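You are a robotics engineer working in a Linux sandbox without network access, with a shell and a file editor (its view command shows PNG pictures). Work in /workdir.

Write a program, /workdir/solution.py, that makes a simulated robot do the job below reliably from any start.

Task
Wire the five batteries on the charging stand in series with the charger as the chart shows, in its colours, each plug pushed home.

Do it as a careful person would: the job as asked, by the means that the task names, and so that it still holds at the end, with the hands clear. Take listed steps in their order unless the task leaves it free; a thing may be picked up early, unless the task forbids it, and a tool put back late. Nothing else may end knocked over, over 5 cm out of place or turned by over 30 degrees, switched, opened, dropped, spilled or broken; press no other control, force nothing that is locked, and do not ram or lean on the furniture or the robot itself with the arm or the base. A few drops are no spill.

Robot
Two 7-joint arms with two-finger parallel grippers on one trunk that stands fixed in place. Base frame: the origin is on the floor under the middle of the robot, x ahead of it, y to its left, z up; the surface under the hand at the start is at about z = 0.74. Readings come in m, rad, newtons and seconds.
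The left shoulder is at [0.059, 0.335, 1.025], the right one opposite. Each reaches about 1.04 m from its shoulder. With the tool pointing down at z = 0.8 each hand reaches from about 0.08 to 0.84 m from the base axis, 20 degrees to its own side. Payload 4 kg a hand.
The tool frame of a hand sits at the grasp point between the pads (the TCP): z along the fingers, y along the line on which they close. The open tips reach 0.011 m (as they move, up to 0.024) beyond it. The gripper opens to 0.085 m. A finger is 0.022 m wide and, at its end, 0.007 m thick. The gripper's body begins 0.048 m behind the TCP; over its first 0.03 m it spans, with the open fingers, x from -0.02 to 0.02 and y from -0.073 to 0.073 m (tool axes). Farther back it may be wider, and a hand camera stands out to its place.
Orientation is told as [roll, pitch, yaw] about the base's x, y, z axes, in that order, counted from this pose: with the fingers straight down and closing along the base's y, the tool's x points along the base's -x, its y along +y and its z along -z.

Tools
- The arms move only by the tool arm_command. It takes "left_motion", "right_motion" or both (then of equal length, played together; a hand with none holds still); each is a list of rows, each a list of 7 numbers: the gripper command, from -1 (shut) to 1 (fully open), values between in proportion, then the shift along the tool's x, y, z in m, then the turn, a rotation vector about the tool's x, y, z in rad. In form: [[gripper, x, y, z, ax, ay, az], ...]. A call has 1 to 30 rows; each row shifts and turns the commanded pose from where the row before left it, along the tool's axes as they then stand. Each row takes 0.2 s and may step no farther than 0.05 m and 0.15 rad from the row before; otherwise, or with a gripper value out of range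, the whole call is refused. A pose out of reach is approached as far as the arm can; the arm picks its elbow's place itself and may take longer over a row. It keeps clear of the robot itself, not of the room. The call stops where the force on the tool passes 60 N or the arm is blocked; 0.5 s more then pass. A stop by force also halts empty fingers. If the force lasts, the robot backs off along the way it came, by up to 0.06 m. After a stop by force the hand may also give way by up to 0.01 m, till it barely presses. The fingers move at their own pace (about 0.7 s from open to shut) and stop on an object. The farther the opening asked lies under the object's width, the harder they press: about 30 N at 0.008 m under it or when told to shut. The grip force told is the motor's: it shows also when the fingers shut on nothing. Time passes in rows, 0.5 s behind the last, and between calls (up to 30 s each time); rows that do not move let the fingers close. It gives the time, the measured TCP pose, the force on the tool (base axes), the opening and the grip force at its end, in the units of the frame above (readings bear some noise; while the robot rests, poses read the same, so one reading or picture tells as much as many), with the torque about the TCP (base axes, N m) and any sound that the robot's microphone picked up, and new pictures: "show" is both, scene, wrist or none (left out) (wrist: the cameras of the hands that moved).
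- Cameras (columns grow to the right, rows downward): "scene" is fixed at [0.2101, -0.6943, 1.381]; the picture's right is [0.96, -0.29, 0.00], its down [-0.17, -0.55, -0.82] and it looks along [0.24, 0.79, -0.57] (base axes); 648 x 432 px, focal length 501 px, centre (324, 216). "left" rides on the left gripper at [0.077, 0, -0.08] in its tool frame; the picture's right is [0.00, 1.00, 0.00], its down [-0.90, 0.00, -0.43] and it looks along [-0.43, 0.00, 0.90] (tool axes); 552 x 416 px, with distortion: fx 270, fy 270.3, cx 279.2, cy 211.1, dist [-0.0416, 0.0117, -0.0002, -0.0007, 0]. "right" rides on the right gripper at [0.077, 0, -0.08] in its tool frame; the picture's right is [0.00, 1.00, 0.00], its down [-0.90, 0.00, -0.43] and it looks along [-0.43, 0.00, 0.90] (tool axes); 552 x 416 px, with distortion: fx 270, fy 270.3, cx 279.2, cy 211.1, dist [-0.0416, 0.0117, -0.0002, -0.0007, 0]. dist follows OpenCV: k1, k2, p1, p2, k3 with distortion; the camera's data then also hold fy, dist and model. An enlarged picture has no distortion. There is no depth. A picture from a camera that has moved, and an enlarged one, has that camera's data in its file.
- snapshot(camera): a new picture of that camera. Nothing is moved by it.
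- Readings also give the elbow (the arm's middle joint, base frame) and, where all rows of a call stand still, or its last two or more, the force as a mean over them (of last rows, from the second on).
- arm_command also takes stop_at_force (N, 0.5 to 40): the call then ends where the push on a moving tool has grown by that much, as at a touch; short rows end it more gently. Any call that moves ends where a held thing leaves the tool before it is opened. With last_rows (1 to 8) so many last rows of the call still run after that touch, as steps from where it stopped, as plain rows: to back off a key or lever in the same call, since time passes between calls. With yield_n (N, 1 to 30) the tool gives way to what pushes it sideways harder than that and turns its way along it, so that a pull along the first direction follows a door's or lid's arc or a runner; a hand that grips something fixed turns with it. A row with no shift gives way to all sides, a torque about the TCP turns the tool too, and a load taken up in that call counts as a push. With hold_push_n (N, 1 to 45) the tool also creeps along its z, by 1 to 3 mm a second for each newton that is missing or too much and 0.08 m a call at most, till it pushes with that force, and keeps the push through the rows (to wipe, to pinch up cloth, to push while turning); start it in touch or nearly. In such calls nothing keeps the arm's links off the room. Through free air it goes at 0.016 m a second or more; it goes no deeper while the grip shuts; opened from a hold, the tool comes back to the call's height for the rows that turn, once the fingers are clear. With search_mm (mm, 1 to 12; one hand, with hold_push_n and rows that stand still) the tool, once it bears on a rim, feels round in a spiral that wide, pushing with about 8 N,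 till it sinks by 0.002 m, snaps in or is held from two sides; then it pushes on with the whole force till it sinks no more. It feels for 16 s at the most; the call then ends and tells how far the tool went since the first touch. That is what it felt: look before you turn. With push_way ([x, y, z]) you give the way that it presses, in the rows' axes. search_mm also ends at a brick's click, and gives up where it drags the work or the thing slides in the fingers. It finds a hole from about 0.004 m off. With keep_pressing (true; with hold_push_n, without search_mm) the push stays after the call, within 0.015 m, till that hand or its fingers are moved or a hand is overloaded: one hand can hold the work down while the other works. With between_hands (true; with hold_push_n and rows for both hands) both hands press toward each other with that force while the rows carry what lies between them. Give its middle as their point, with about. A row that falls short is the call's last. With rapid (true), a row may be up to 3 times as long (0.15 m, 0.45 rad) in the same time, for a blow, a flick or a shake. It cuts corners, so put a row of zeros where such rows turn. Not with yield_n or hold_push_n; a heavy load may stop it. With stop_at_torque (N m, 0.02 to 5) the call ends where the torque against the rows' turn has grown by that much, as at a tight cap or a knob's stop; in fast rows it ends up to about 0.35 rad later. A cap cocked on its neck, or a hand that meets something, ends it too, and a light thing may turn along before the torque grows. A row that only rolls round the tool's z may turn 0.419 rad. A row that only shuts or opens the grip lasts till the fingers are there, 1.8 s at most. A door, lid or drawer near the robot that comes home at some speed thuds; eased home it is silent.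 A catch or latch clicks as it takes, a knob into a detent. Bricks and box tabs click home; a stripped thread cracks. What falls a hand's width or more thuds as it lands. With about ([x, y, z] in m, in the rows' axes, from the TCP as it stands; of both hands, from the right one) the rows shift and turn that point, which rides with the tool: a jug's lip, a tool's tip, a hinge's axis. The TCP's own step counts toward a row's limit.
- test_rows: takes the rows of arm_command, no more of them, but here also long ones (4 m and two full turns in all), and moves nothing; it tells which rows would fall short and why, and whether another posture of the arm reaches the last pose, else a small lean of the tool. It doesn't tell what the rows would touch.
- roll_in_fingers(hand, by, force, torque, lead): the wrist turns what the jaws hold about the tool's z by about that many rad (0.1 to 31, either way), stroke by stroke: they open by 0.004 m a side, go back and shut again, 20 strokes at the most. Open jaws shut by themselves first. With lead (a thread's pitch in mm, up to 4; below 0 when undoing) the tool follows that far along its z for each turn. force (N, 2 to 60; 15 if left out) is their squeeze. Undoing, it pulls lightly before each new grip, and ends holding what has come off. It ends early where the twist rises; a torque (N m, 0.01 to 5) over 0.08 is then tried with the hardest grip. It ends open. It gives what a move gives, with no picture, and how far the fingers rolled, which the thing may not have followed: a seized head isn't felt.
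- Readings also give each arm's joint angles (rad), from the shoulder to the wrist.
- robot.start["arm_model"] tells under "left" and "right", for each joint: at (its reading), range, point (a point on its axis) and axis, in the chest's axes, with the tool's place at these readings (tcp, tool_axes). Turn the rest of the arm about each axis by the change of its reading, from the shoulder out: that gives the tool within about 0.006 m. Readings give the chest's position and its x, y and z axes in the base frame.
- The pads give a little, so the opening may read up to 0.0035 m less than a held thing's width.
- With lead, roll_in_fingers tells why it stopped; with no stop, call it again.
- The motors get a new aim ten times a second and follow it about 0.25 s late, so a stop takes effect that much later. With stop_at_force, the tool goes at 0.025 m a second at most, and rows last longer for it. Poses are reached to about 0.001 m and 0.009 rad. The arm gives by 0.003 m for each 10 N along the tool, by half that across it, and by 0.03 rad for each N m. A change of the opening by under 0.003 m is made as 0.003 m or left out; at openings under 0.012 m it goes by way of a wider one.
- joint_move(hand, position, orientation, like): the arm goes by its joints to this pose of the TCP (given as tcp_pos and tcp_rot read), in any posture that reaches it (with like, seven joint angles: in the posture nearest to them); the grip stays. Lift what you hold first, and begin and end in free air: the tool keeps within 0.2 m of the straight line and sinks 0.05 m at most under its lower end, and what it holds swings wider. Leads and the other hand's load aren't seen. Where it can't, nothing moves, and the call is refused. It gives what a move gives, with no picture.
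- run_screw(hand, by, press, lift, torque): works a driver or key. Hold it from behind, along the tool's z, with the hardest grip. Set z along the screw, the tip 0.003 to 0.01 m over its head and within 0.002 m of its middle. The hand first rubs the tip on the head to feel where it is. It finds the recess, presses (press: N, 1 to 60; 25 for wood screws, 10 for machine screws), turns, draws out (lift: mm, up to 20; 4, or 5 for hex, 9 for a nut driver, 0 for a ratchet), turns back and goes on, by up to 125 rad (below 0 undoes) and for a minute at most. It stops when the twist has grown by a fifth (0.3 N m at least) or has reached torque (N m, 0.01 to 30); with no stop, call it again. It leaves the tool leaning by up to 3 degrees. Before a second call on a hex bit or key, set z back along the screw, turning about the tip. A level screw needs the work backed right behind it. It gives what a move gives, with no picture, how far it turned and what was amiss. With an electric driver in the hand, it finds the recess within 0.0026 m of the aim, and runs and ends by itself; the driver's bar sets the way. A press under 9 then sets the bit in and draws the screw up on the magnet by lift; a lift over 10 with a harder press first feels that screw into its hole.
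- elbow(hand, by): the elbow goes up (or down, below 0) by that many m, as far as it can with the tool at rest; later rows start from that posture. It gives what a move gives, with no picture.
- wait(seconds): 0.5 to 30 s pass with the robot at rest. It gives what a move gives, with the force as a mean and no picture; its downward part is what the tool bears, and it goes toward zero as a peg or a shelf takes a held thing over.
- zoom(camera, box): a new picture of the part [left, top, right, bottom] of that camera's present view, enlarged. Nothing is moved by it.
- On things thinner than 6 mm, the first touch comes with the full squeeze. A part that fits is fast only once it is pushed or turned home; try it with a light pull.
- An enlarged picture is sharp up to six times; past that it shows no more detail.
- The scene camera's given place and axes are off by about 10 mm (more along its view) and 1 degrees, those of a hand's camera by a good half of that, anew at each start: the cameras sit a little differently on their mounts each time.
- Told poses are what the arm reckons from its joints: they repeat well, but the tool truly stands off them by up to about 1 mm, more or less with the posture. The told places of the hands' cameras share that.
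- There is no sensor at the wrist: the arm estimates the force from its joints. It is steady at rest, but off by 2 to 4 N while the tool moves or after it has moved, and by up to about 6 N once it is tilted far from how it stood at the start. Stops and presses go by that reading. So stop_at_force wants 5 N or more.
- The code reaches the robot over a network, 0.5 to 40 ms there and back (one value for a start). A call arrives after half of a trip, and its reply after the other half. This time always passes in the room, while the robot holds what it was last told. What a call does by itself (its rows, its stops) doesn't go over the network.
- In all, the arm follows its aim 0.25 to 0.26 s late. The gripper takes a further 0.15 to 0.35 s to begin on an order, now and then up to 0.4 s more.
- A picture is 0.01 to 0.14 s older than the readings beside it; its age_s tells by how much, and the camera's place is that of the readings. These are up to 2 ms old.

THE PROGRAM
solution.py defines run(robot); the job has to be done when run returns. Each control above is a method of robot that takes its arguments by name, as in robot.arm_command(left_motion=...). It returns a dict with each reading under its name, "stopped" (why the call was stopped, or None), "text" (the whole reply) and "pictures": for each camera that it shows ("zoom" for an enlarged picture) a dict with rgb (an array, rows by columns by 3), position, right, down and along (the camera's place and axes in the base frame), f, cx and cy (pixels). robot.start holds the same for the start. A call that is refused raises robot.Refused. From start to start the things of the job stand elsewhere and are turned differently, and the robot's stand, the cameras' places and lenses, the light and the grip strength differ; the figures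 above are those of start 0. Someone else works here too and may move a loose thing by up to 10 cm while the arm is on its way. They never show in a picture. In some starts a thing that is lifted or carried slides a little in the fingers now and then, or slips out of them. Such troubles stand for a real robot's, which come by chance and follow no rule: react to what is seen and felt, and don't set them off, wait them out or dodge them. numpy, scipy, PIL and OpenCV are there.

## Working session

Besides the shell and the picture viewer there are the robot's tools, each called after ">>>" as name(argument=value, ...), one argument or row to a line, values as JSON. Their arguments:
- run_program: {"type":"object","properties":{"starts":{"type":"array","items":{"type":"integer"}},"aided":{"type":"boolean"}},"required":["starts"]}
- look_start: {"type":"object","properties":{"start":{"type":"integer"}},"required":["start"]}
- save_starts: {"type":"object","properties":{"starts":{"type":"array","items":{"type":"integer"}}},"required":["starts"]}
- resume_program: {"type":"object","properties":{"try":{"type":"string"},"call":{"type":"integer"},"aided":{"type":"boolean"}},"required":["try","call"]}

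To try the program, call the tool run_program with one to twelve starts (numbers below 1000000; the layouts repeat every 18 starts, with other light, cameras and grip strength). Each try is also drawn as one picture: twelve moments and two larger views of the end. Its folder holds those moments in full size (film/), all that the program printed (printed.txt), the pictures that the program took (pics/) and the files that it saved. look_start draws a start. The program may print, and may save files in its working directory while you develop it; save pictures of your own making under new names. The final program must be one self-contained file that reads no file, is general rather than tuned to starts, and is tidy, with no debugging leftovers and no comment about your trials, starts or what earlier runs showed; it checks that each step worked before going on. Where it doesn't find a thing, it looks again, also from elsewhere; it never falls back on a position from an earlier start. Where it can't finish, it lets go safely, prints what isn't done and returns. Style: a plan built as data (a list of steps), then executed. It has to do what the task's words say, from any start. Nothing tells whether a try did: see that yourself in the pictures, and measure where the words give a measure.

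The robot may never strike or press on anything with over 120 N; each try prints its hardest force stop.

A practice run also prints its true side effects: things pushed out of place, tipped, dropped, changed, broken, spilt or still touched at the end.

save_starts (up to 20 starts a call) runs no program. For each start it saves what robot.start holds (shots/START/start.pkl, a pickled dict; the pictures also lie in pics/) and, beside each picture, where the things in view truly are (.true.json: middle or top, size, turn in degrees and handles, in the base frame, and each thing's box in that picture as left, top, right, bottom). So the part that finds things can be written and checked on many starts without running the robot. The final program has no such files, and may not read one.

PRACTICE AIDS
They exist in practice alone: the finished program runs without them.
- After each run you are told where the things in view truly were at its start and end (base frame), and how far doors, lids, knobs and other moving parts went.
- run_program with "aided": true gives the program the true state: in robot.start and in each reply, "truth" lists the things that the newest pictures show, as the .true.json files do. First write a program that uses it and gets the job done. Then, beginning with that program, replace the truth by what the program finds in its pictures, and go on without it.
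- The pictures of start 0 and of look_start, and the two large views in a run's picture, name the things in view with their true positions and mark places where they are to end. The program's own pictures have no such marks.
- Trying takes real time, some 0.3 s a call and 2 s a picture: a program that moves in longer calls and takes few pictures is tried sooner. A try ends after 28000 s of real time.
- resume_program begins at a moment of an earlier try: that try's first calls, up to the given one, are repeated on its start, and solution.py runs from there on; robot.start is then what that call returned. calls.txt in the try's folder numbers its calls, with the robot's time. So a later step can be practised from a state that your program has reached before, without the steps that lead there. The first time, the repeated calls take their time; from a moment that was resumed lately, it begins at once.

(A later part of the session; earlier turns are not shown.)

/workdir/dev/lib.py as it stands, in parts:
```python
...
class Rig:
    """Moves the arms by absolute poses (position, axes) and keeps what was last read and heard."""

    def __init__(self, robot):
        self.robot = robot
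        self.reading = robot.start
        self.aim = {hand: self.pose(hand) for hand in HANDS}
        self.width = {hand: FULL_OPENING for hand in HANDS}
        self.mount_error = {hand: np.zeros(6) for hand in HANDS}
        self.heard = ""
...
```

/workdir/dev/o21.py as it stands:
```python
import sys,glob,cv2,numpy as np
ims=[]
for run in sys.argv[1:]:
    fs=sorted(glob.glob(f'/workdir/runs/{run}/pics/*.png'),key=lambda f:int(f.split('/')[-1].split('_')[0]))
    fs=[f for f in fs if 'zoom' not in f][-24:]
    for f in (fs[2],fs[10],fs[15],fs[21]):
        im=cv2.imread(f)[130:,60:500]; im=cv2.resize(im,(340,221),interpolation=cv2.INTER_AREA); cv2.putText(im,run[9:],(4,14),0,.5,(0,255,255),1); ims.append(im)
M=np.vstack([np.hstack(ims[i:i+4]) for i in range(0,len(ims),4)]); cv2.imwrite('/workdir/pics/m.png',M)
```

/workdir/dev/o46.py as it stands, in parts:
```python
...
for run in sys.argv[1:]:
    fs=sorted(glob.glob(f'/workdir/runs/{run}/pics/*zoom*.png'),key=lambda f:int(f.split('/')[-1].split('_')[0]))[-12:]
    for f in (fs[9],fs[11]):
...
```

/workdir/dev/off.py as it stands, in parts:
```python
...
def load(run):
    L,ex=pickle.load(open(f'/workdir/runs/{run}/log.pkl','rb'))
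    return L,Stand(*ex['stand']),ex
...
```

View /workdir/pics/m2.png

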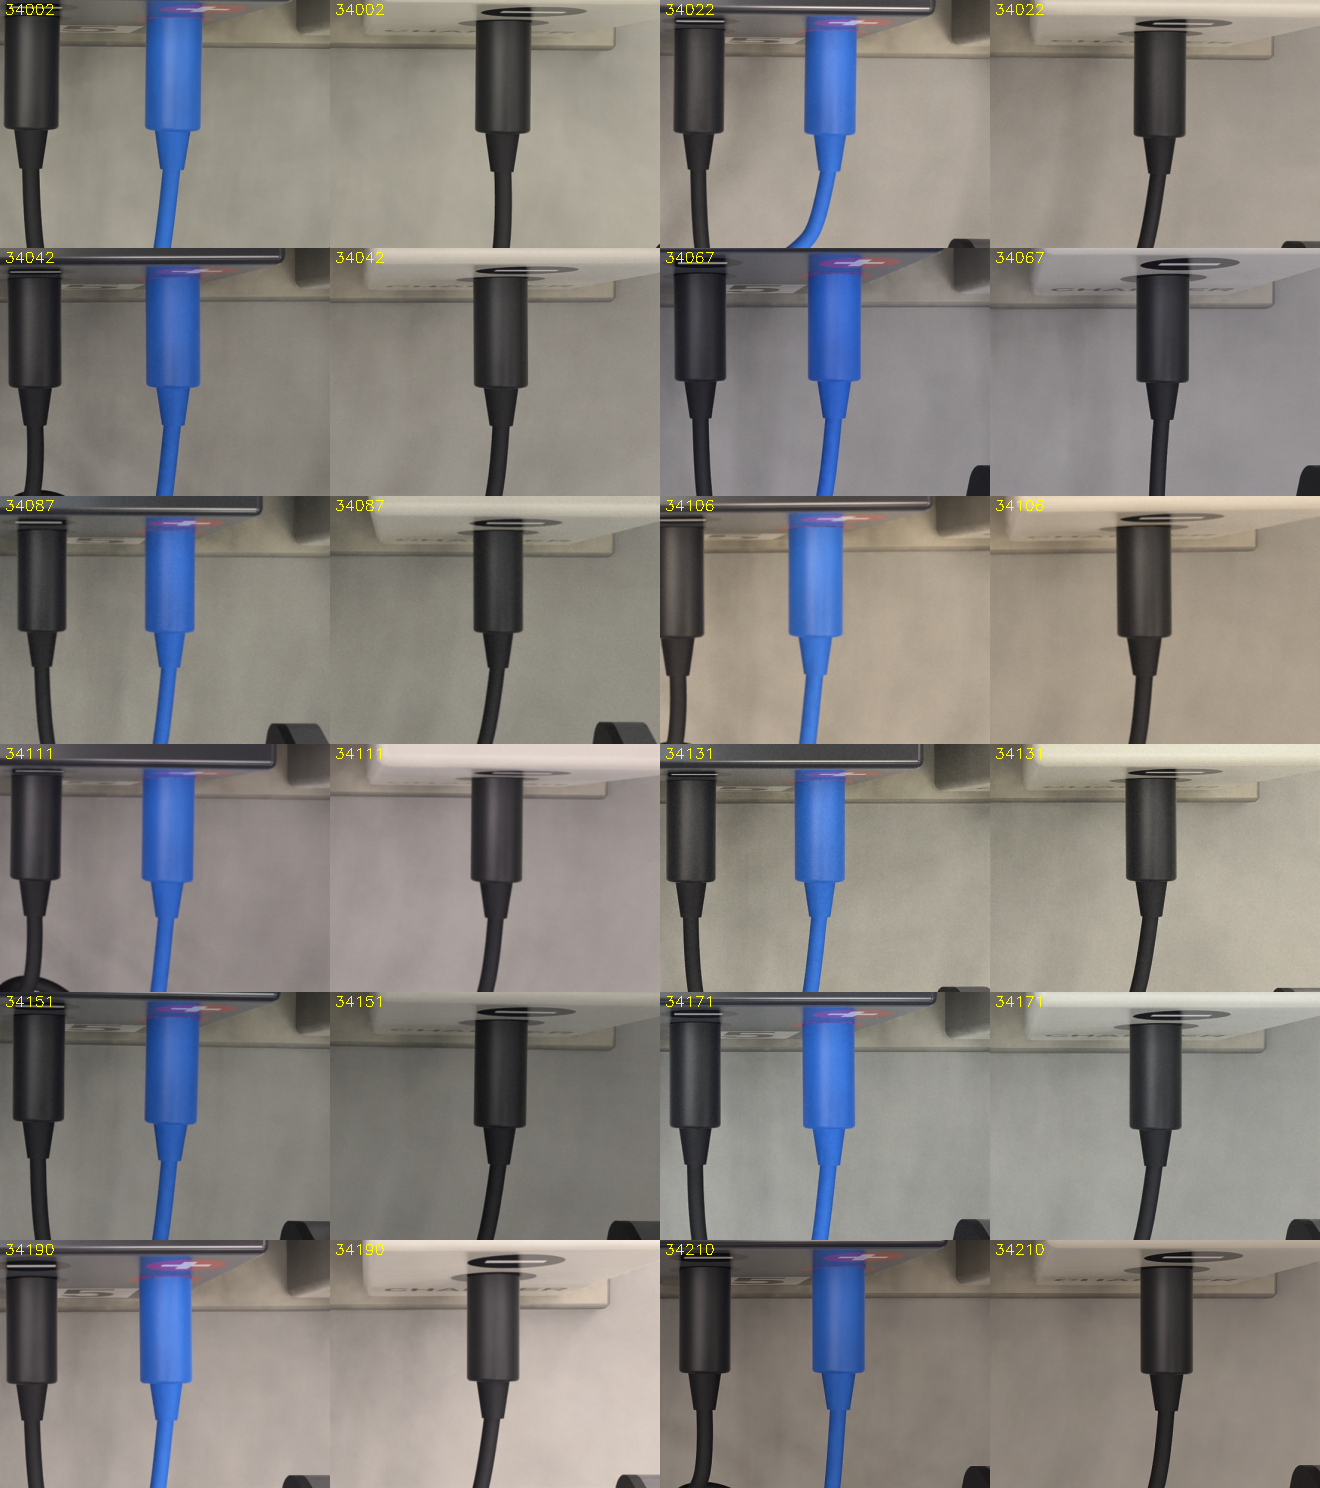

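View /workdir/runs/031_start34022/film.png

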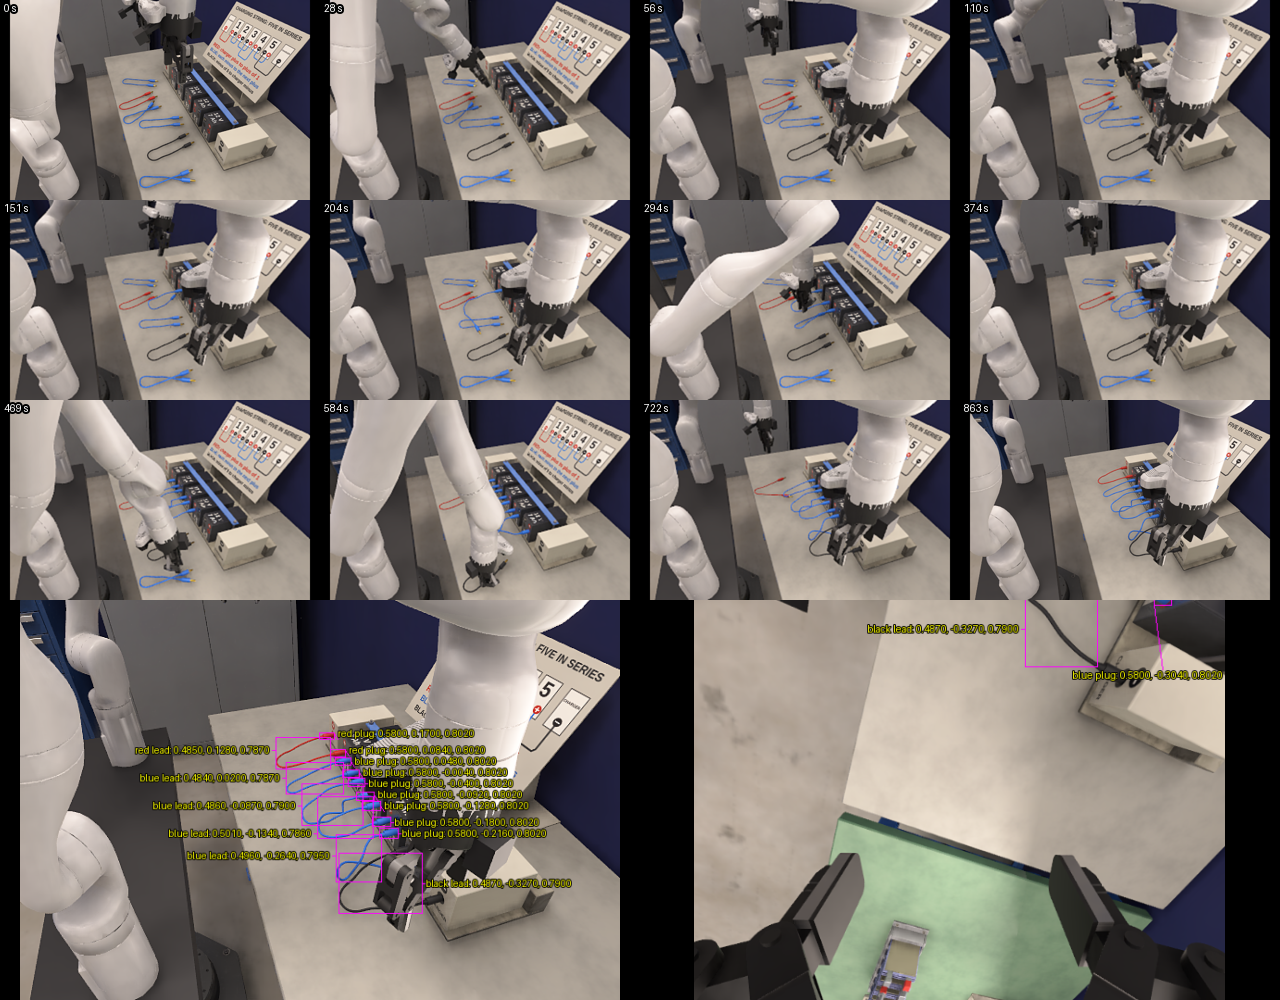

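>>> run_program(
  starts=[35016,35037,35058,35079,35098,35117,35118,35138,35158,35183,35203,35222],
)

```text
start 35016: the program ran to its end; ended at 705 s after 438 calls; force stops 0; side effects: none; picture: runs/032_start35016/film.png
truly, at the start (base frame, m): red lead middle [0.44, 0.098, 0.743]; red plug middle [0.538, 0.126, 0.747], turned -82.0 degrees; red plug middle [0.535, 0.088, 0.747], turned -83.0 degrees; blue lead middle [0.477, 0.305, 0.743]; blue plug middle [0.577, 0.297, 0.747], turned -107.0 degrees; blue plug middle [0.565, 0.257, 0.747], turned -107.0 degrees; blue lead middle [0.406, -0.004, 0.747]; blue plug middle [0.5, 0.006, 0.747], turned 102.0 degrees; blue plug middle [0.496, -0.039, 0.748], turned 62.0 degrees; blue lead middle [0.435, -0.177, 0.745]; blue plug middle [0.514, -0.118, 0.747], turned -65.0 degrees; blue plug middle [0.531, -0.151, 0.747], turned -66.0 degrees; blue lead middle [0.47, -0.296, 0.743]; blue plug middle [0.569, -0.278, 0.747], turned -92.0 degrees; blue plug middle [0.567, -0.32, 0.747], turned -92.0 degrees; black lead middle [0.454, -0.222, 0.743]
truly, at the end (base frame, m): red lead middle [0.535, 0.178, 0.786]; red plug middle [0.63, 0.134, 0.802], turned -90.0 degrees; blue lead middle [0.534, 0.071, 0.787]; blue plug middle [0.63, 0.098, 0.802], turned -90.0 degrees; blue plug middle [0.63, 0.046, 0.802], turned -90.0 degrees; blue lead middle [0.542, -0.033, 0.793]; blue plug middle [0.63, 0.01, 0.802], turned 90.0 degrees; blue plug middle [0.63, -0.078, 0.802], turned 90.0 degrees; blue lead middle [0.535, -0.085, 0.789]; blue plug middle [0.63, -0.042, 0.802], turned -90.0 degrees; blue plug middle [0.63, -0.13, 0.802], turned -90.0 degrees; blue lead middle [0.535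, -0.209, 0.786]; blue plug middle [0.63, -0.166, 0.802], turned -90.0 degrees; blue plug middle [0.63, -0.254, 0.802], turned -90.0 degrees; black lead middle [0.537, -0.278, 0.788]; black plug middle [0.63, -0.218, 0.802], turned -90.0 degrees
All twelve plugs are home, wired as the chart shows.

start 35037: the program ran to its end; ended at 713 s after 442 calls; force stops 0; side effects: none; picture: runs/032_start35037/film.png
truly, at the start (base frame, m): red lead middle [0.301, 0.12, 0.743]; red plug middle [0.391, 0.162, 0.747], turned -77.0 degrees; red plug middle [0.401, 0.121, 0.747], turned -77.0 degrees; blue lead middle [0.327, 0.315, 0.743]; blue plug middle [0.427, 0.308, 0.747], turned -106.0 degrees; blue plug middle [0.415, 0.268, 0.747], turned -106.0 degrees; blue lead middle [0.312, -0.003, 0.743]; blue plug middle [0.401, 0.042, 0.747], turned -75.0 degrees; blue plug middle [0.411, 0.001, 0.747], turned -75.0 degrees; blue lead middle [0.385, -0.076, 0.743]; blue plug middle [0.485, -0.074, 0.747], turned -101.0 degrees; blue plug middle [0.477, -0.116, 0.747], turned -101.0 degrees; blue lead middle [0.342, -0.283, 0.743]; blue plug middle [0.441, -0.27, 0.747], turned -95.0 degrees; blue plug middle [0.437, -0.311, 0.747], turned -95.0 degrees; black lead middle [0.334, -0.173, 0.743]
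truly, at the end (base frame, m): red lead middle [0.435, 0.229, 0.788]; red plug middle [0.53, 0.27, 0.802], turned -90.0 degrees; red plug middle [0.53, 0.184, 0.802], turned -91.0 degrees; blue lead middle [0.434, 0.121, 0.787]; blue plug middle [0.53, 0.148, 0.802], turned -91.0 degrees; blue plug middle [0.53, 0.096, 0.802], turned -90.0 degrees; blue lead middle [0.435, 0.014, 0.786]; blue plug middle [0.53, 0.06, 0.802], turned -90.0 degrees; blue plug middle [0.53, -0.028, 0.802], turned -90.0 degrees; blue lead middle [0.435, -0.035, 0.788]; blue plug middle [0.53, 0.008, 0.802], turned -90.0 degrees; blue plug middle [0.53, -0.08, 0.802], turned -90.0 degrees; blue lead middle [0.435, -0.159, 0.786]; blue plug middle [0.53, -0.116, 0.802], turned -90.0 degrees; blue plug middle [0.53, -0.204, 0.802], turned -90.0 degrees; black lead middle [0.437, -0.228, 0.788]
All twelve plugs are home, wired as the chart shows.

start 35058: the program ran to its end; ended at 786 s after 462 calls; force stops 0; side effects: none; picture: runs/032_start35058/film.png
truly, at the start (base frame, m): red lead middle [0.377, 0.04, 0.743]; red plug middle [0.476, 0.043, 0.747], turned -100.0 degrees; red plug middle [0.469, 0.002, 0.747], turned -100.0 degrees; blue lead middle [0.372, 0.144, 0.743]; blue plug middle [0.436, 0.221, 0.747], turned -52.0 degrees; blue plug middle [0.462, 0.188, 0.747], turned -52.0 degrees; blue lead middle [0.357, -0.111, 0.743]; blue plug middle [0.441, -0.058, 0.747], turned -70.0 degrees; blue plug middle [0.456, -0.097, 0.747], turned -70.0 degrees; blue lead middle [0.333, -0.171, 0.747]; blue plug middle [0.416, -0.126, 0.748], turned 127.0 degrees; blue plug middle [0.43, -0.169, 0.747], turned 86.0 degrees; blue lead middle [0.257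, -0.354, 0.743]; blue plug middle [0.354, -0.33, 0.747], turned -89.0 degrees; blue plug middle [0.355, -0.372, 0.747], turned -89.0 degrees; black lead middle [0.361, -0.235, 0.743]
truly, at the end (base frame, m): red lead middle [0.435, 0.128, 0.786]; red plug middle [0.53, 0.17, 0.802], turned -90.0 degrees; red plug middle [0.53, 0.084, 0.802], turned -90.0 degrees; blue lead middle [0.434, 0.021, 0.788]; blue plug middle [0.53, 0.048, 0.802], turned -90.0 degrees; blue plug middle [0.53, -0.004, 0.802], turned -90.0 degrees; blue lead middle [0.436, -0.086, 0.785]; blue plug middle [0.53, -0.04, 0.802], turned -90.0 degrees; blue plug middle [0.53, -0.128, 0.802], turned -90.0 degrees; blue lead middle [0.442, -0.139, 0.796]; blue plug middle [0.53, -0.092, 0.802], turned 90.0 degrees; blue plug middle [0.53, -0.18, 0.802], turned 90.0 degrees; blue lead middle [0.436, -0.26, 0.782]; blue plug middle [0.53, -0.216, 0.802], turned -90.0 degrees; blue plug middle [0.53, -0.304, 0.802], turned -90.0 degrees; black lead middle [0.451, -0.325, 0.794]
All twelve plugs are home, wired as the chart shows.

start 35079: the program ran to its end; ended at 675 s after 418 calls; force stops 0; side effects: none; picture: runs/032_start35079/film.png
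truly, at the start (base frame, m): red lead middle [0.341, 0.154, 0.743]; red plug middle [0.44, 0.139, 0.747], turned -111.0 degrees; red plug middle [0.425, 0.1, 0.747], turned -111.0 degrees; blue lead middle [0.316, 0.22, 0.743]; blue plug middle [0.416, 0.23, 0.747], turned -96.0 degrees; blue plug middle [0.411, 0.188, 0.747], turned -97.0 degrees; blue lead middle [0.313, -0.017, 0.743]; blue plug middle [0.413, -0.009, 0.747], turned -98.0 degrees; blue plug middle [0.407, -0.051, 0.747], turned -98.0 degrees; blue lead middle [0.38, -0.138, 0.745]; blue plug middle [0.474, -0.107, 0.747], turned -87.0 degrees; blue plug middle [0.477, -0.149, 0.747], turned -87.0 degrees; blue lead middle [0.334, -0.385, 0.743]; blue plug middle [0.414, -0.326, 0.747], turned -66.0 degrees; blue plug middle [0.431, -0.364, 0.747], turned -66.0 degrees; black lead middle [0.28, -0.138, 0.743]
truly, at the end (base frame, m): red lead middle [0.435, 0.178, 0.787]; red plug middle [0.53, 0.22, 0.802], turned -90.0 degrees; red plug middle [0.53, 0.134, 0.802], turned -90.0 degrees; blue lead middle [0.434, 0.07, 0.787]; blue plug middle [0.53, 0.098, 0.802], turned -90.0 degrees; blue plug middle [0.53, 0.046, 0.802], turned -90.0 degrees; blue lead middle [0.435, -0.036, 0.786]; blue plug middle [0.53, 0.01, 0.802], turned -90.0 degrees; blue plug middle [0.53, -0.078, 0.802], turned -90.0 degrees; blue lead middle [0.435, -0.088, 0.788]; blue plug middle [0.53, -0.042, 0.802], turned -90.0 degrees; blue plug middle [0.53, -0.13, 0.802], turned -90.0 degrees; blue lead middle [0.436, -0.209, 0.784]; black lead middle [0.437, -0.28, 0.788]; black plug middle [0.53, -0.34, 0.802], turned -90.0 degrees
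All twelve plugs are home, wired as the chart shows.

start 35098: the program ran to its end; ended at 701 s after 431 calls; force stops 0; side effects: none; picture: runs/032_start35098/film.png
truly, at the start (base frame, m): red lead middle [0.465, 0.144, 0.743]; red plug middle [0.566, 0.141, 0.747], turned -110.0 degrees; red plug middle [0.552, 0.102, 0.747], turned -110.0 degrees; blue lead middle [0.383, 0.254, 0.743]; blue plug middle [0.473, 0.211, 0.747], turned -128.0 degrees; blue plug middle [0.448, 0.177, 0.747], turned -128.0 degrees; blue lead middle [0.453, -0.004, 0.743]; blue plug middle [0.549, 0.023, 0.747], turned -87.0 degrees; blue plug middle [0.552, -0.019, 0.747], turned -87.0 degrees; blue lead middle [0.442, -0.134, 0.743]; blue plug middle [0.533, -0.092, 0.747], turned -78.0 degrees; blue plug middle [0.542, -0.133, 0.747], turned -78.0 degrees; blue lead middle [0.451, -0.355, 0.743]; blue plug middle [0.535, -0.301, 0.747], turned -69.0 degrees; blue plug middle [0.549, -0.34, 0.747], turned -70.0 degrees; black lead middle [0.409, -0.225, 0.743]
truly, at the end (base frame, m): red lead middle [0.536, 0.171, 0.785]; blue lead middle [0.534, 0.07, 0.787]; blue plug middle [0.63, 0.098, 0.802], turned -89.0 degrees; blue plug middle [0.63, 0.046, 0.802], turned -90.0 degrees; blue lead middle [0.535, -0.035, 0.785]; blue plug middle [0.63, 0.01, 0.802], turned -90.0 degrees; blue plug middle [0.629, -0.078, 0.802], turned -90.0 degrees; blue lead middle [0.535, -0.084, 0.787]; blue plug middle [0.63, -0.042, 0.802], turned -90.0 degrees; blue plug middle [0.63, -0.13, 0.802], turned -90.0 degrees; blue lead middle [0.535, -0.209, 0.786]; blue plug middle [0.63, -0.166, 0.802], turned -90.0 degrees; blue plug middle [0.63, -0.254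, 0.802], turned -90.0 degrees; black lead middle [0.537, -0.277, 0.788]; black plug middle [0.63, -0.218, 0.802], turned -90.0 degrees; black plug middle [0.63, -0.34, 0.802], turned -91.0 degrees
All twelve plugs are home, wired as the chart shows.

start 35117: the program ran to its end; ended at 700 s after 433 calls; force stops 0; side effects: none; picture: runs/032_start35117/film.png
truly, at the start (base frame, m): red lead middle [0.344, 0.103, 0.743]; red plug middle [0.441, 0.125, 0.747], turned -89.0 degrees; red plug middle [0.442, 0.083, 0.747], turned -89.0 degrees; blue lead middle [0.343, 0.207, 0.743]; blue plug middle [0.431, 0.254, 0.747], turned -74.0 degrees; blue plug middle [0.443, 0.214, 0.747], turned -74.0 degrees; blue lead middle [0.367, 0.008, 0.743]; blue plug middle [0.465, 0.026, 0.747], turned -92.0 degrees; blue plug middle [0.464, -0.016, 0.747], turned -92.0 degrees; blue lead middle [0.379, -0.133, 0.743]; blue plug middle [0.479, -0.124, 0.747], turned -97.0 degrees; blue plug middle [0.473, -0.166, 0.747], turned -97.0 degrees; blue lead middle [0.34, -0.368, 0.743]; blue plug middle [0.438, -0.35, 0.747], turned -92.0 degrees; blue plug middle [0.437, -0.392, 0.747], turned -92.0 degrees; black lead middle [0.379, -0.262, 0.743]
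truly, at the end (base frame, m): red lead middle [0.435, 0.178, 0.787]; red plug middle [0.53, 0.22, 0.802], turned -90.0 degrees; red plug middle [0.53, 0.134, 0.802], turned -91.0 degrees; blue lead middle [0.434, 0.071, 0.788]; blue plug middle [0.53, 0.098, 0.802], turned -90.0 degrees; blue plug middle [0.53, 0.046, 0.802], turned -90.0 degrees; blue lead middle [0.435, -0.035, 0.786]; blue plug middle [0.53, 0.01, 0.802], turned -90.0 degrees; blue plug middle [0.53, -0.078, 0.802], turned -90.0 degrees; blue lead middle [0.435, -0.085, 0.788]; blue plug middle [0.53, -0.042, 0.802], turned -90.0 degrees; blue plug middle [0.53, -0.13, 0.802], turned -90.0 degrees; blue lead middle [0.435, -0.209, 0.786]; blue plug middle [0.53, -0.166, 0.802], turned -90.0 degrees; blue plug middle [0.53, -0.254, 0.802], turned -90.0 degrees; black lead middle [0.438, -0.275, 0.789]
All twelve plugs are home, wired as the chart shows.

start 35118: the program ran to its end; ended at 908 s after 520 calls; force stops 0; side effects: none; picture: runs/032_start35118/film.png
truly, at the start (base frame, m): red lead middle [0.326, 0.207, 0.743]; red plug middle [0.42, 0.239, 0.747], turned -81.0 degrees; red plug middle [0.424, 0.21, 0.747], turned -77.0 degrees; blue lead middle [0.262, 0.2, 0.745]; blue plug middle [0.344, 0.258, 0.747], turned -66.0 degrees; blue plug middle [0.362, 0.211, 0.747], turned -73.0 degrees; blue lead middle [0.392, 0.082, 0.743]; blue plug middle [0.491, 0.098, 0.747], turned -93.0 degrees; blue plug middle [0.488, 0.056, 0.747], turned -93.0 degrees; blue lead middle [0.319, -0.042, 0.743]; blue plug middle [0.408, 0.003, 0.747], turned -74.0 degrees; blue plug middle [0.419, -0.038, 0.747], turned -78.0 degrees; blue lead middle [0.318,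 -0.215, 0.743]; blue plug middle [0.418, -0.22, 0.747], turned -105.0 degrees; blue plug middle [0.407, -0.26, 0.747], turned -105.0 degrees; black lead middle [0.29, -0.159, 0.746]
truly, at the end (base frame, m): red lead middle [0.435, 0.278, 0.787]; blue lead middle [0.46, 0.132, 0.801]; blue plug middle [0.53, 0.198, 0.802], turned -90.0 degrees; blue plug middle [0.53, 0.146, 0.802], turned -90.0 degrees; blue lead middle [0.436, 0.064, 0.784]; blue plug middle [0.53, 0.11, 0.802], turned -90.0 degrees; blue plug middle [0.53, 0.022, 0.802], turned -90.0 degrees; blue lead middle [0.435, 0.015, 0.788]; blue plug middle [0.53, 0.058, 0.802], turned -90.0 degrees; blue plug middle [0.53, -0.03, 0.802], turned -90.0 degrees; blue lead middle [0.435, -0.109, 0.786]; blue plug middle [0.53, -0.066, 0.802], turned -90.0 degrees; blue plug middle [0.53, -0.154, 0.802], turned -90.0 degrees; black lead middle [0.453, -0.182, 0.807]; black plug middle [0.53, -0.24, 0.802], turned -89.0 degrees; black plug middle [0.53, -0.118, 0.802], turned 90.0 degrees
The black plug for minus of the charger: something is in the way of the fingers. Looking again.
The black plug for minus of the charger: something is in the way of the fingers. Looking again.
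All twelve plugs are home, wired as the chart shows.

start 35138: the program ran to its end; ended at 866 s after 495 calls; force stops 0; side effects: none; picture: runs/032_start35138/film.png
truly, at the start (base frame, m): red lead middle [0.365, 0.01, 0.743]; red plug middle [0.454, 0.054, 0.747], turned -76.0 degrees; red plug middle [0.464, 0.013, 0.747], turned -76.0 degrees; blue lead middle [0.413, 0.177, 0.743]; blue plug middle [0.509, 0.149, 0.747], turned -119.0 degrees; blue plug middle [0.488, 0.112, 0.747], turned -119.0 degrees; blue lead middle [0.364, -0.08, 0.746]; blue plug middle [0.443, -0.034, 0.749], turned 130.0 degrees; blue plug middle [0.46, -0.059, 0.747], turned 96.0 degrees; blue lead middle [0.424, -0.146, 0.743]; blue plug middle [0.524, -0.149, 0.747], turned -101.0 degrees; blue plug middle [0.514, -0.188, 0.747], turned -104.0 degrees; blue lead middle [0.36, -0.404, 0.746]; blue plug middle [0.456, -0.407, 0.747], turned 95.0 degrees; blue plug middle [0.449, -0.435, 0.749], turned 61.0 degrees; black lead middle [0.417, -0.294, 0.743]
truly, at the end (base frame, m): red lead middle [0.485, 0.128, 0.787]; red plug middle [0.58, 0.17, 0.802], turned -90.0 degrees; red plug middle [0.58, 0.084, 0.802], turned -90.0 degrees; blue lead middle [0.484, 0.02, 0.788]; blue plug middle [0.58, 0.048, 0.802], turned -90.0 degrees; blue plug middle [0.58, -0.004, 0.802], turned -90.0 degrees; blue lead middle [0.488, -0.098, 0.795]; blue plug middle [0.58, -0.128, 0.802], turned 90.0 degrees; blue plug middle [0.58, -0.04, 0.802], turned 90.0 degrees; blue lead middle [0.484, -0.135, 0.791]; blue plug middle [0.58, -0.092, 0.802], turned -90.0 degrees; blue plug middle [0.58, -0.18, 0.802], turned -90.0 degrees; blue lead middle [0.496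, -0.263, 0.795]; blue plug middle [0.58, -0.304, 0.802], turned -90.0 degrees; blue plug middle [0.58, -0.216, 0.802], turned 90.0 degrees; black lead middle [0.487, -0.327, 0.79]
The blue plug for plus of battery 3: something is in the way of the fingers. Looking again.
All twelve plugs are home, wired as the chart shows.

start 35158: the program ran to its end; ended at 939 s after 517 calls; force stops 0; side effects: none; picture: runs/032_start35158/film.png
truly, at the start (base frame, m): red lead middle [0.292, 0.191, 0.743]; red plug middle [0.391, 0.2, 0.747], turned -97.0 degrees; red plug middle [0.386, 0.158, 0.747], turned -97.0 degrees; blue lead middle [0.377, 0.384, 0.743]; blue plug middle [0.476, 0.397, 0.747], turned -95.0 degrees; blue plug middle [0.472, 0.355, 0.747], turned -95.0 degrees; blue lead middle [0.38, 0.14, 0.744]; blue plug middle [0.464, 0.183, 0.747], turned -67.0 degrees; blue plug middle [0.48, 0.145, 0.747], turned -67.0 degrees; blue lead middle [0.386, 0.052, 0.743]; blue plug middle [0.483, 0.077, 0.747], turned -88.0 degrees; blue plug middle [0.484, 0.035, 0.747], turned -88.0 degrees; blue lead middle [0.313, -0.211, 0.745]; blue plug middle [0.413, -0.2, 0.747], turned -95.0 degrees; blue plug middle [0.408, -0.243, 0.747], turned -97.0 degrees; black lead middle [0.37, -0.178, 0.743]
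truly, at the end (base frame, m): red lead middle [0.449, 0.274, 0.782]; red plug middle [0.53, 0.32, 0.802], turned -90.0 degrees; red plug middle [0.53, 0.234, 0.802], turned -90.0 degrees; blue lead middle [0.434, 0.171, 0.787]; blue plug middle [0.53, 0.198, 0.802], turned -91.0 degrees; blue plug middle [0.53, 0.146, 0.802], turned -90.0 degrees; blue lead middle [0.437, 0.075, 0.785]; blue plug middle [0.53, 0.11, 0.802], turned -90.0 degrees; blue plug middle [0.53, 0.022, 0.802], turned -90.0 degrees; blue lead middle [0.435, 0.015, 0.788]; blue plug middle [0.53, 0.058, 0.802], turned -90.0 degrees; blue plug middle [0.53, -0.03, 0.802], turned -89.0 degrees; blue lead middle [0.437, -0.11, 0.782]; blue plug middle [0.53, -0.066, 0.802], turned -90.0 degrees; blue plug middle [0.53, -0.154, 0.802], turned -90.0 degrees; black lead middle [0.45, -0.173, 0.795]
The red plug for plus of battery 1: something is in the way of the fingers. Looking again.
All twelve plugs are home, wired as the chart shows.

start 35183: the program ran to its end; ended at 718 s after 459 calls; force stops 0; side effects: none; picture: runs/032_start35183/film.png
truly, at the start (base frame, m): red lead middle [0.401, 0.199, 0.743]; red plug middle [0.5, 0.195, 0.747], turned -104.0 degrees; red plug middle [0.49, 0.154, 0.747], turned -104.0 degrees; blue lead middle [0.449, 0.365, 0.743]; blue plug middle [0.544, 0.332, 0.747], turned -121.0 degrees; blue plug middle [0.522, 0.297, 0.747], turned -121.0 degrees; blue lead middle [0.381, 0.056, 0.743]; blue plug middle [0.477, 0.081, 0.747], turned -88.0 degrees; blue plug middle [0.479, 0.039, 0.747], turned -88.0 degrees; blue lead middle [0.424, -0.051, 0.743]; blue plug middle [0.524, -0.045, 0.747], turned -99.0 degrees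; blue plug middle [0.518, -0.087, 0.747], turned -99.0 degrees; blue lead middle [0.428, -0.326, 0.743]; blue plug middle [0.523, -0.294, 0.747], turned -84.0 degrees; blue plug middle [0.527, -0.336, 0.747], turned -84.0 degrees; black lead middle [0.346, -0.15, 0.743]
truly, at the end (base frame, m): red lead middle [0.485, 0.228, 0.787]; red plug middle [0.58, 0.27, 0.802], turned -90.0 degrees; red plug middle [0.58, 0.184, 0.802], turned -90.0 degrees; blue lead middle [0.484, 0.12, 0.786]; blue plug middle [0.58, 0.148, 0.802], turned -91.0 degrees; blue plug middle [0.58, 0.096, 0.802], turned -90.0 degrees; blue lead middle [0.488, 0.015, 0.778]; blue plug middle [0.58, 0.06, 0.802], turned -90.0 degrees; blue plug middle [0.58, -0.028, 0.802], turned -90.0 degrees; blue lead middle [0.485, -0.034, 0.787]; blue plug middle [0.58, 0.008, 0.802], turned -90.0 degrees; blue plug middle [0.58, -0.08, 0.802], turned -90.0 degrees; blue lead middle [0.492, -0.163, 0.775]; blue plug middle [0.58, -0.116, 0.802], turned -90.0 degrees; blue plug middle [0.579, -0.204, 0.802], turned -90.0 degrees; black lead middle [0.489, -0.229, 0.781]
The black plug for minus of the charger: the plug did not come up freely with the fingers. Looking again.
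All twelve plugs are home, wired as the chart shows.

start 35203: the program ran to its end; ended at 800 s after 474 calls; force stops 0; side effects: none; picture: runs/032_start35203/film.png
truly, at the start (base frame, m): red lead middle [0.469, 0.147, 0.743]; red plug middle [0.568, 0.16, 0.747], turned -94.0 degrees; red plug middle [0.565, 0.119, 0.747], turned -94.0 degrees; blue lead middle [0.397, 0.225, 0.743]; blue plug middle [0.495, 0.243, 0.747], turned -92.0 degrees; blue plug middle [0.494, 0.201, 0.747], turned -92.0 degrees; blue lead middle [0.471, -0.012, 0.745]; blue plug middle [0.555, 0.049, 0.747], turned -65.0 degrees; blue plug middle [0.564, 0.008, 0.747], turned -63.0 degrees; blue lead middle [0.455, -0.065, 0.745]; blue plug middle [0.552, -0.049, 0.747], turned -91.0 degrees; blue plug middle [0.553, -0.079, 0.747], turned -88.0 degrees; blue lead middle [0.458, -0.318, 0.743]; blue plug middle [0.558, -0.311, 0.747], turned -98.0 degrees; blue plug middle [0.552, -0.353, 0.747], turned -98.0 degrees; black lead middle [0.433, -0.176, 0.743]
truly, at the end (base frame, m): red lead middle [0.535, 0.224, 0.789]; red plug middle [0.63, 0.27, 0.802], turned -90.0 degrees; red plug middle [0.63, 0.184, 0.802], turned -90.0 degrees; blue lead middle [0.536, 0.121, 0.78]; blue plug middle [0.63, 0.148, 0.802], turned -90.0 degrees; blue plug middle [0.63, 0.096, 0.802], turned -90.0 degrees; blue lead middle [0.54, 0.013, 0.773]; blue plug middle [0.63, 0.06, 0.802], turned -90.0 degrees; blue plug middle [0.63, -0.028, 0.802], turned -90.0 degrees; blue lead middle [0.551, -0.032, 0.784]; blue plug middle [0.63, 0.008, 0.802], turned -90.0 degrees; blue plug middle [0.63, -0.08, 0.802], turned -90.0 degrees; blue lead middle [0.535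, -0.16, 0.786]; blue plug middle [0.63, -0.116, 0.802], turned -90.0 degrees; blue plug middle [0.63, -0.204, 0.802], turned -90.0 degrees; black lead middle [0.537, -0.228, 0.787]
The blue plug for minus of battery 3: the plug did not come up freely with the fingers. Looking again.
All twelve plugs are home, wired as the chart shows.

start 35222: the program ran to its end; ended at 743 s after 449 calls; force stops 0; side effects: none; picture: runs/032_start35222/film.png
truly, at the start (base frame, m): red lead middle [0.485, 0.185, 0.743]; red plug middle [0.574, 0.229, 0.747], turned -76.0 degrees; red plug middle [0.584, 0.189, 0.747], turned -76.0 degrees; blue lead middle [0.42, 0.352, 0.743]; blue plug middle [0.52, 0.357, 0.747], turned -99.0 degrees; blue plug middle [0.513, 0.316, 0.747], turned -99.0 degrees; blue lead middle [0.446, 0.042, 0.747]; blue plug middle [0.52, 0.113, 0.747], turned -55.0 degrees; blue plug middle [0.542, 0.066, 0.748], turned -64.0 degrees; blue lead middle [0.439, 0.033, 0.743]; blue plug middle [0.539, 0.02, 0.747], turned -109.0 degrees; blue plug middle [0.522, -0.022, 0.747], turned -111.0 degrees; blue lead middle [0.433, -0.237, 0.743]; blue plug middle [0.532, -0.221, 0.747], turned -93.0 degrees; blue plug middle [0.53, -0.263, 0.747], turned -93.0 degrees; black lead middle [0.405, -0.143, 0.743]
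truly, at the end (base frame, m): red lead middle [0.535, 0.278, 0.786]; red plug middle [0.63, 0.32, 0.802], turned -90.0 degrees; red plug middle [0.63, 0.234, 0.802], turned -90.0 degrees; blue lead middle [0.534, 0.17, 0.786]; blue plug middle [0.63, 0.198, 0.802], turned -90.0 degrees; blue plug middle [0.63, 0.146, 0.802], turned -90.0 degrees; blue lead middle [0.536, 0.065, 0.785]; blue plug middle [0.63, 0.11, 0.802], turned -91.0 degrees; blue plug middle [0.63, 0.022, 0.802], turned -90.0 degrees; blue lead middle [0.571, 0.046, 0.796]; blue plug middle [0.63, 0.058, 0.802], turned -90.0 degrees; blue plug middle [0.63, -0.03, 0.802], turned -90.0 degrees; blue lead middle [0.536, -0.111, 0.783]; blue plug middle [0.63, -0.066, 0.802], turned -90.0 degrees; blue plug middle [0.63, -0.154, 0.802], turned -90.0 degrees; black lead middle [0.551, -0.173, 0.793]
All twelve plugs are home, wired as the chart shows.
```

```bash
cd /workdir && cat > dev/o47.py <<'E'
import sys,glob,cv2,json,numpy as np
# every socket's close-up from the final inspection, one row per run
rows=[]
for run in sys.argv[1:]:
    fs=sorted(glob.glob(f'/workdir/runs/{run}/pics/*zoom*.png'),key=lambda f:int(f.split('/')[-1].split('_')[0]))[-24:]
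    fs=fs[1::2]
    fs.sort(key=lambda f:-json.load(open(f[:-4]+'.json'))['position'][1]-0*1)
    ims=[]
    for f in fs:
        im=cv2.imread(f); h,w=im.shape[:2]
        im=im[:int(h*.7),int(w*.33):int(w*.67)]
        im=cv2.resize(im,(112,172),interpolation=cv2.INTER_AREA); ims.append(im)
    r=np.hstack(ims); cv2.putText(r,run[9:],(4,166),0,.5,(0,255,255),1); rows.append(r)
cv2.imwrite('/workdir/pics/m2.png',np.vstack(rows))
E
python3 dev/o47.py $(cd runs; ls -d 032_*); python3 dev/o21.py $(cd runs; ls -d 032_*); grep -c snap runs/032_*/calls.txt; head -c 1500 runs/032_start35098/calls.txt; ls runs/032_start35098/film
```

```text
runs/032_start35016/calls.txt:94
runs/032_start35037/calls.txt:95
runs/032_start35058/calls.txt:98
runs/032_start35079/calls.txt:92
runs/032_start35098/calls.txt:92
runs/032_start35117/calls.txt:95
runs/032_start35118/calls.txt:114
runs/032_start35138/calls.txt:108
runs/032_start35158/calls.txt:111
runs/032_start35183/calls.txt:99
runs/032_start35203/calls.txt:106
runs/032_start35222/calls.txt:97
1 3.3 s arm_command
2 5.1 s arm_command
3 5.1 s snapshot
4 7.1 s arm_command
5 7.1 s snapshot
6 9.2 s arm_command
7 9.2 s snapshot
8 11.2 s arm_command
9 11.2 s snapshot
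10 13.6 s arm_command
11 13.6 s snapshot
12 15.3 s arm_command
13 15.4 s snapshot
14 18.6 s arm_command
15 22.7 s arm_command
16 22.7 s snapshot
17 24.8 s arm_command
18 24.9 s snapshot
19 26.8 s arm_command
20 26.8 s snapshot
21 29.2 s arm_command
22 29.2 s snapshot
23 30.9 s arm_command
24 31.0 s snapshot
25 36.8 s arm_command
26 36.8 s snapshot
27 38.8 s arm_command
28 38.8 s snapshot
29 40.6 s arm_command
30 40.6 s snapshot
31 43.3 s arm_command
32 45.8 s arm_command
33 45.9 s snapshot
34 47.8 s arm_command
35 47.8 s snapshot
36 49.9 s arm_command
37 49.9 s snapshot
38 76.9 s arm_command
39 77.0 s snapshot
40 78.8 s arm_command
41 78.8 s snapshot
42 80.4 s arm_command
43 80.5 s snapshot
44 97.0 s arm_command
45 97.1 s snapshot
46 98.3 s arm_command
47 100.0 s arm_command
48 101.2 s arm_command
49 103.1 s arm_command
50 106.0 s arm_command
51 109.6 s arm_command
52 111.5 s arm_command
53 112.4 s arm_command
54 113.6 s arm_command
55 115.5 s arm_command
56 116.2 s arm_command
57 117.0 s arm_command
58 117.7 s arm_command
59 118.8 s arm_command
60 120.0 s arm_command
61 121.1 s arm_command
62 122.8 s arm_command
63 122.9 s snapshot
64 124.5 s arm_command
65 124.5 s snapshot
66 126.3 s arm_command
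67 126.3 s snapshot
68 138.3 s arm_command
69 138.3 s snapshot
70 139.5 s arm_command
71 141.3 s arm_command
72 100_0s.png
01_25s.png
02_50s.png
03_110s.png
04_147s.png
05_189s.png
06_239s.png
07_303s.png
08_376s.png
09_473s.png
10_591s.png
11_701s.png
```

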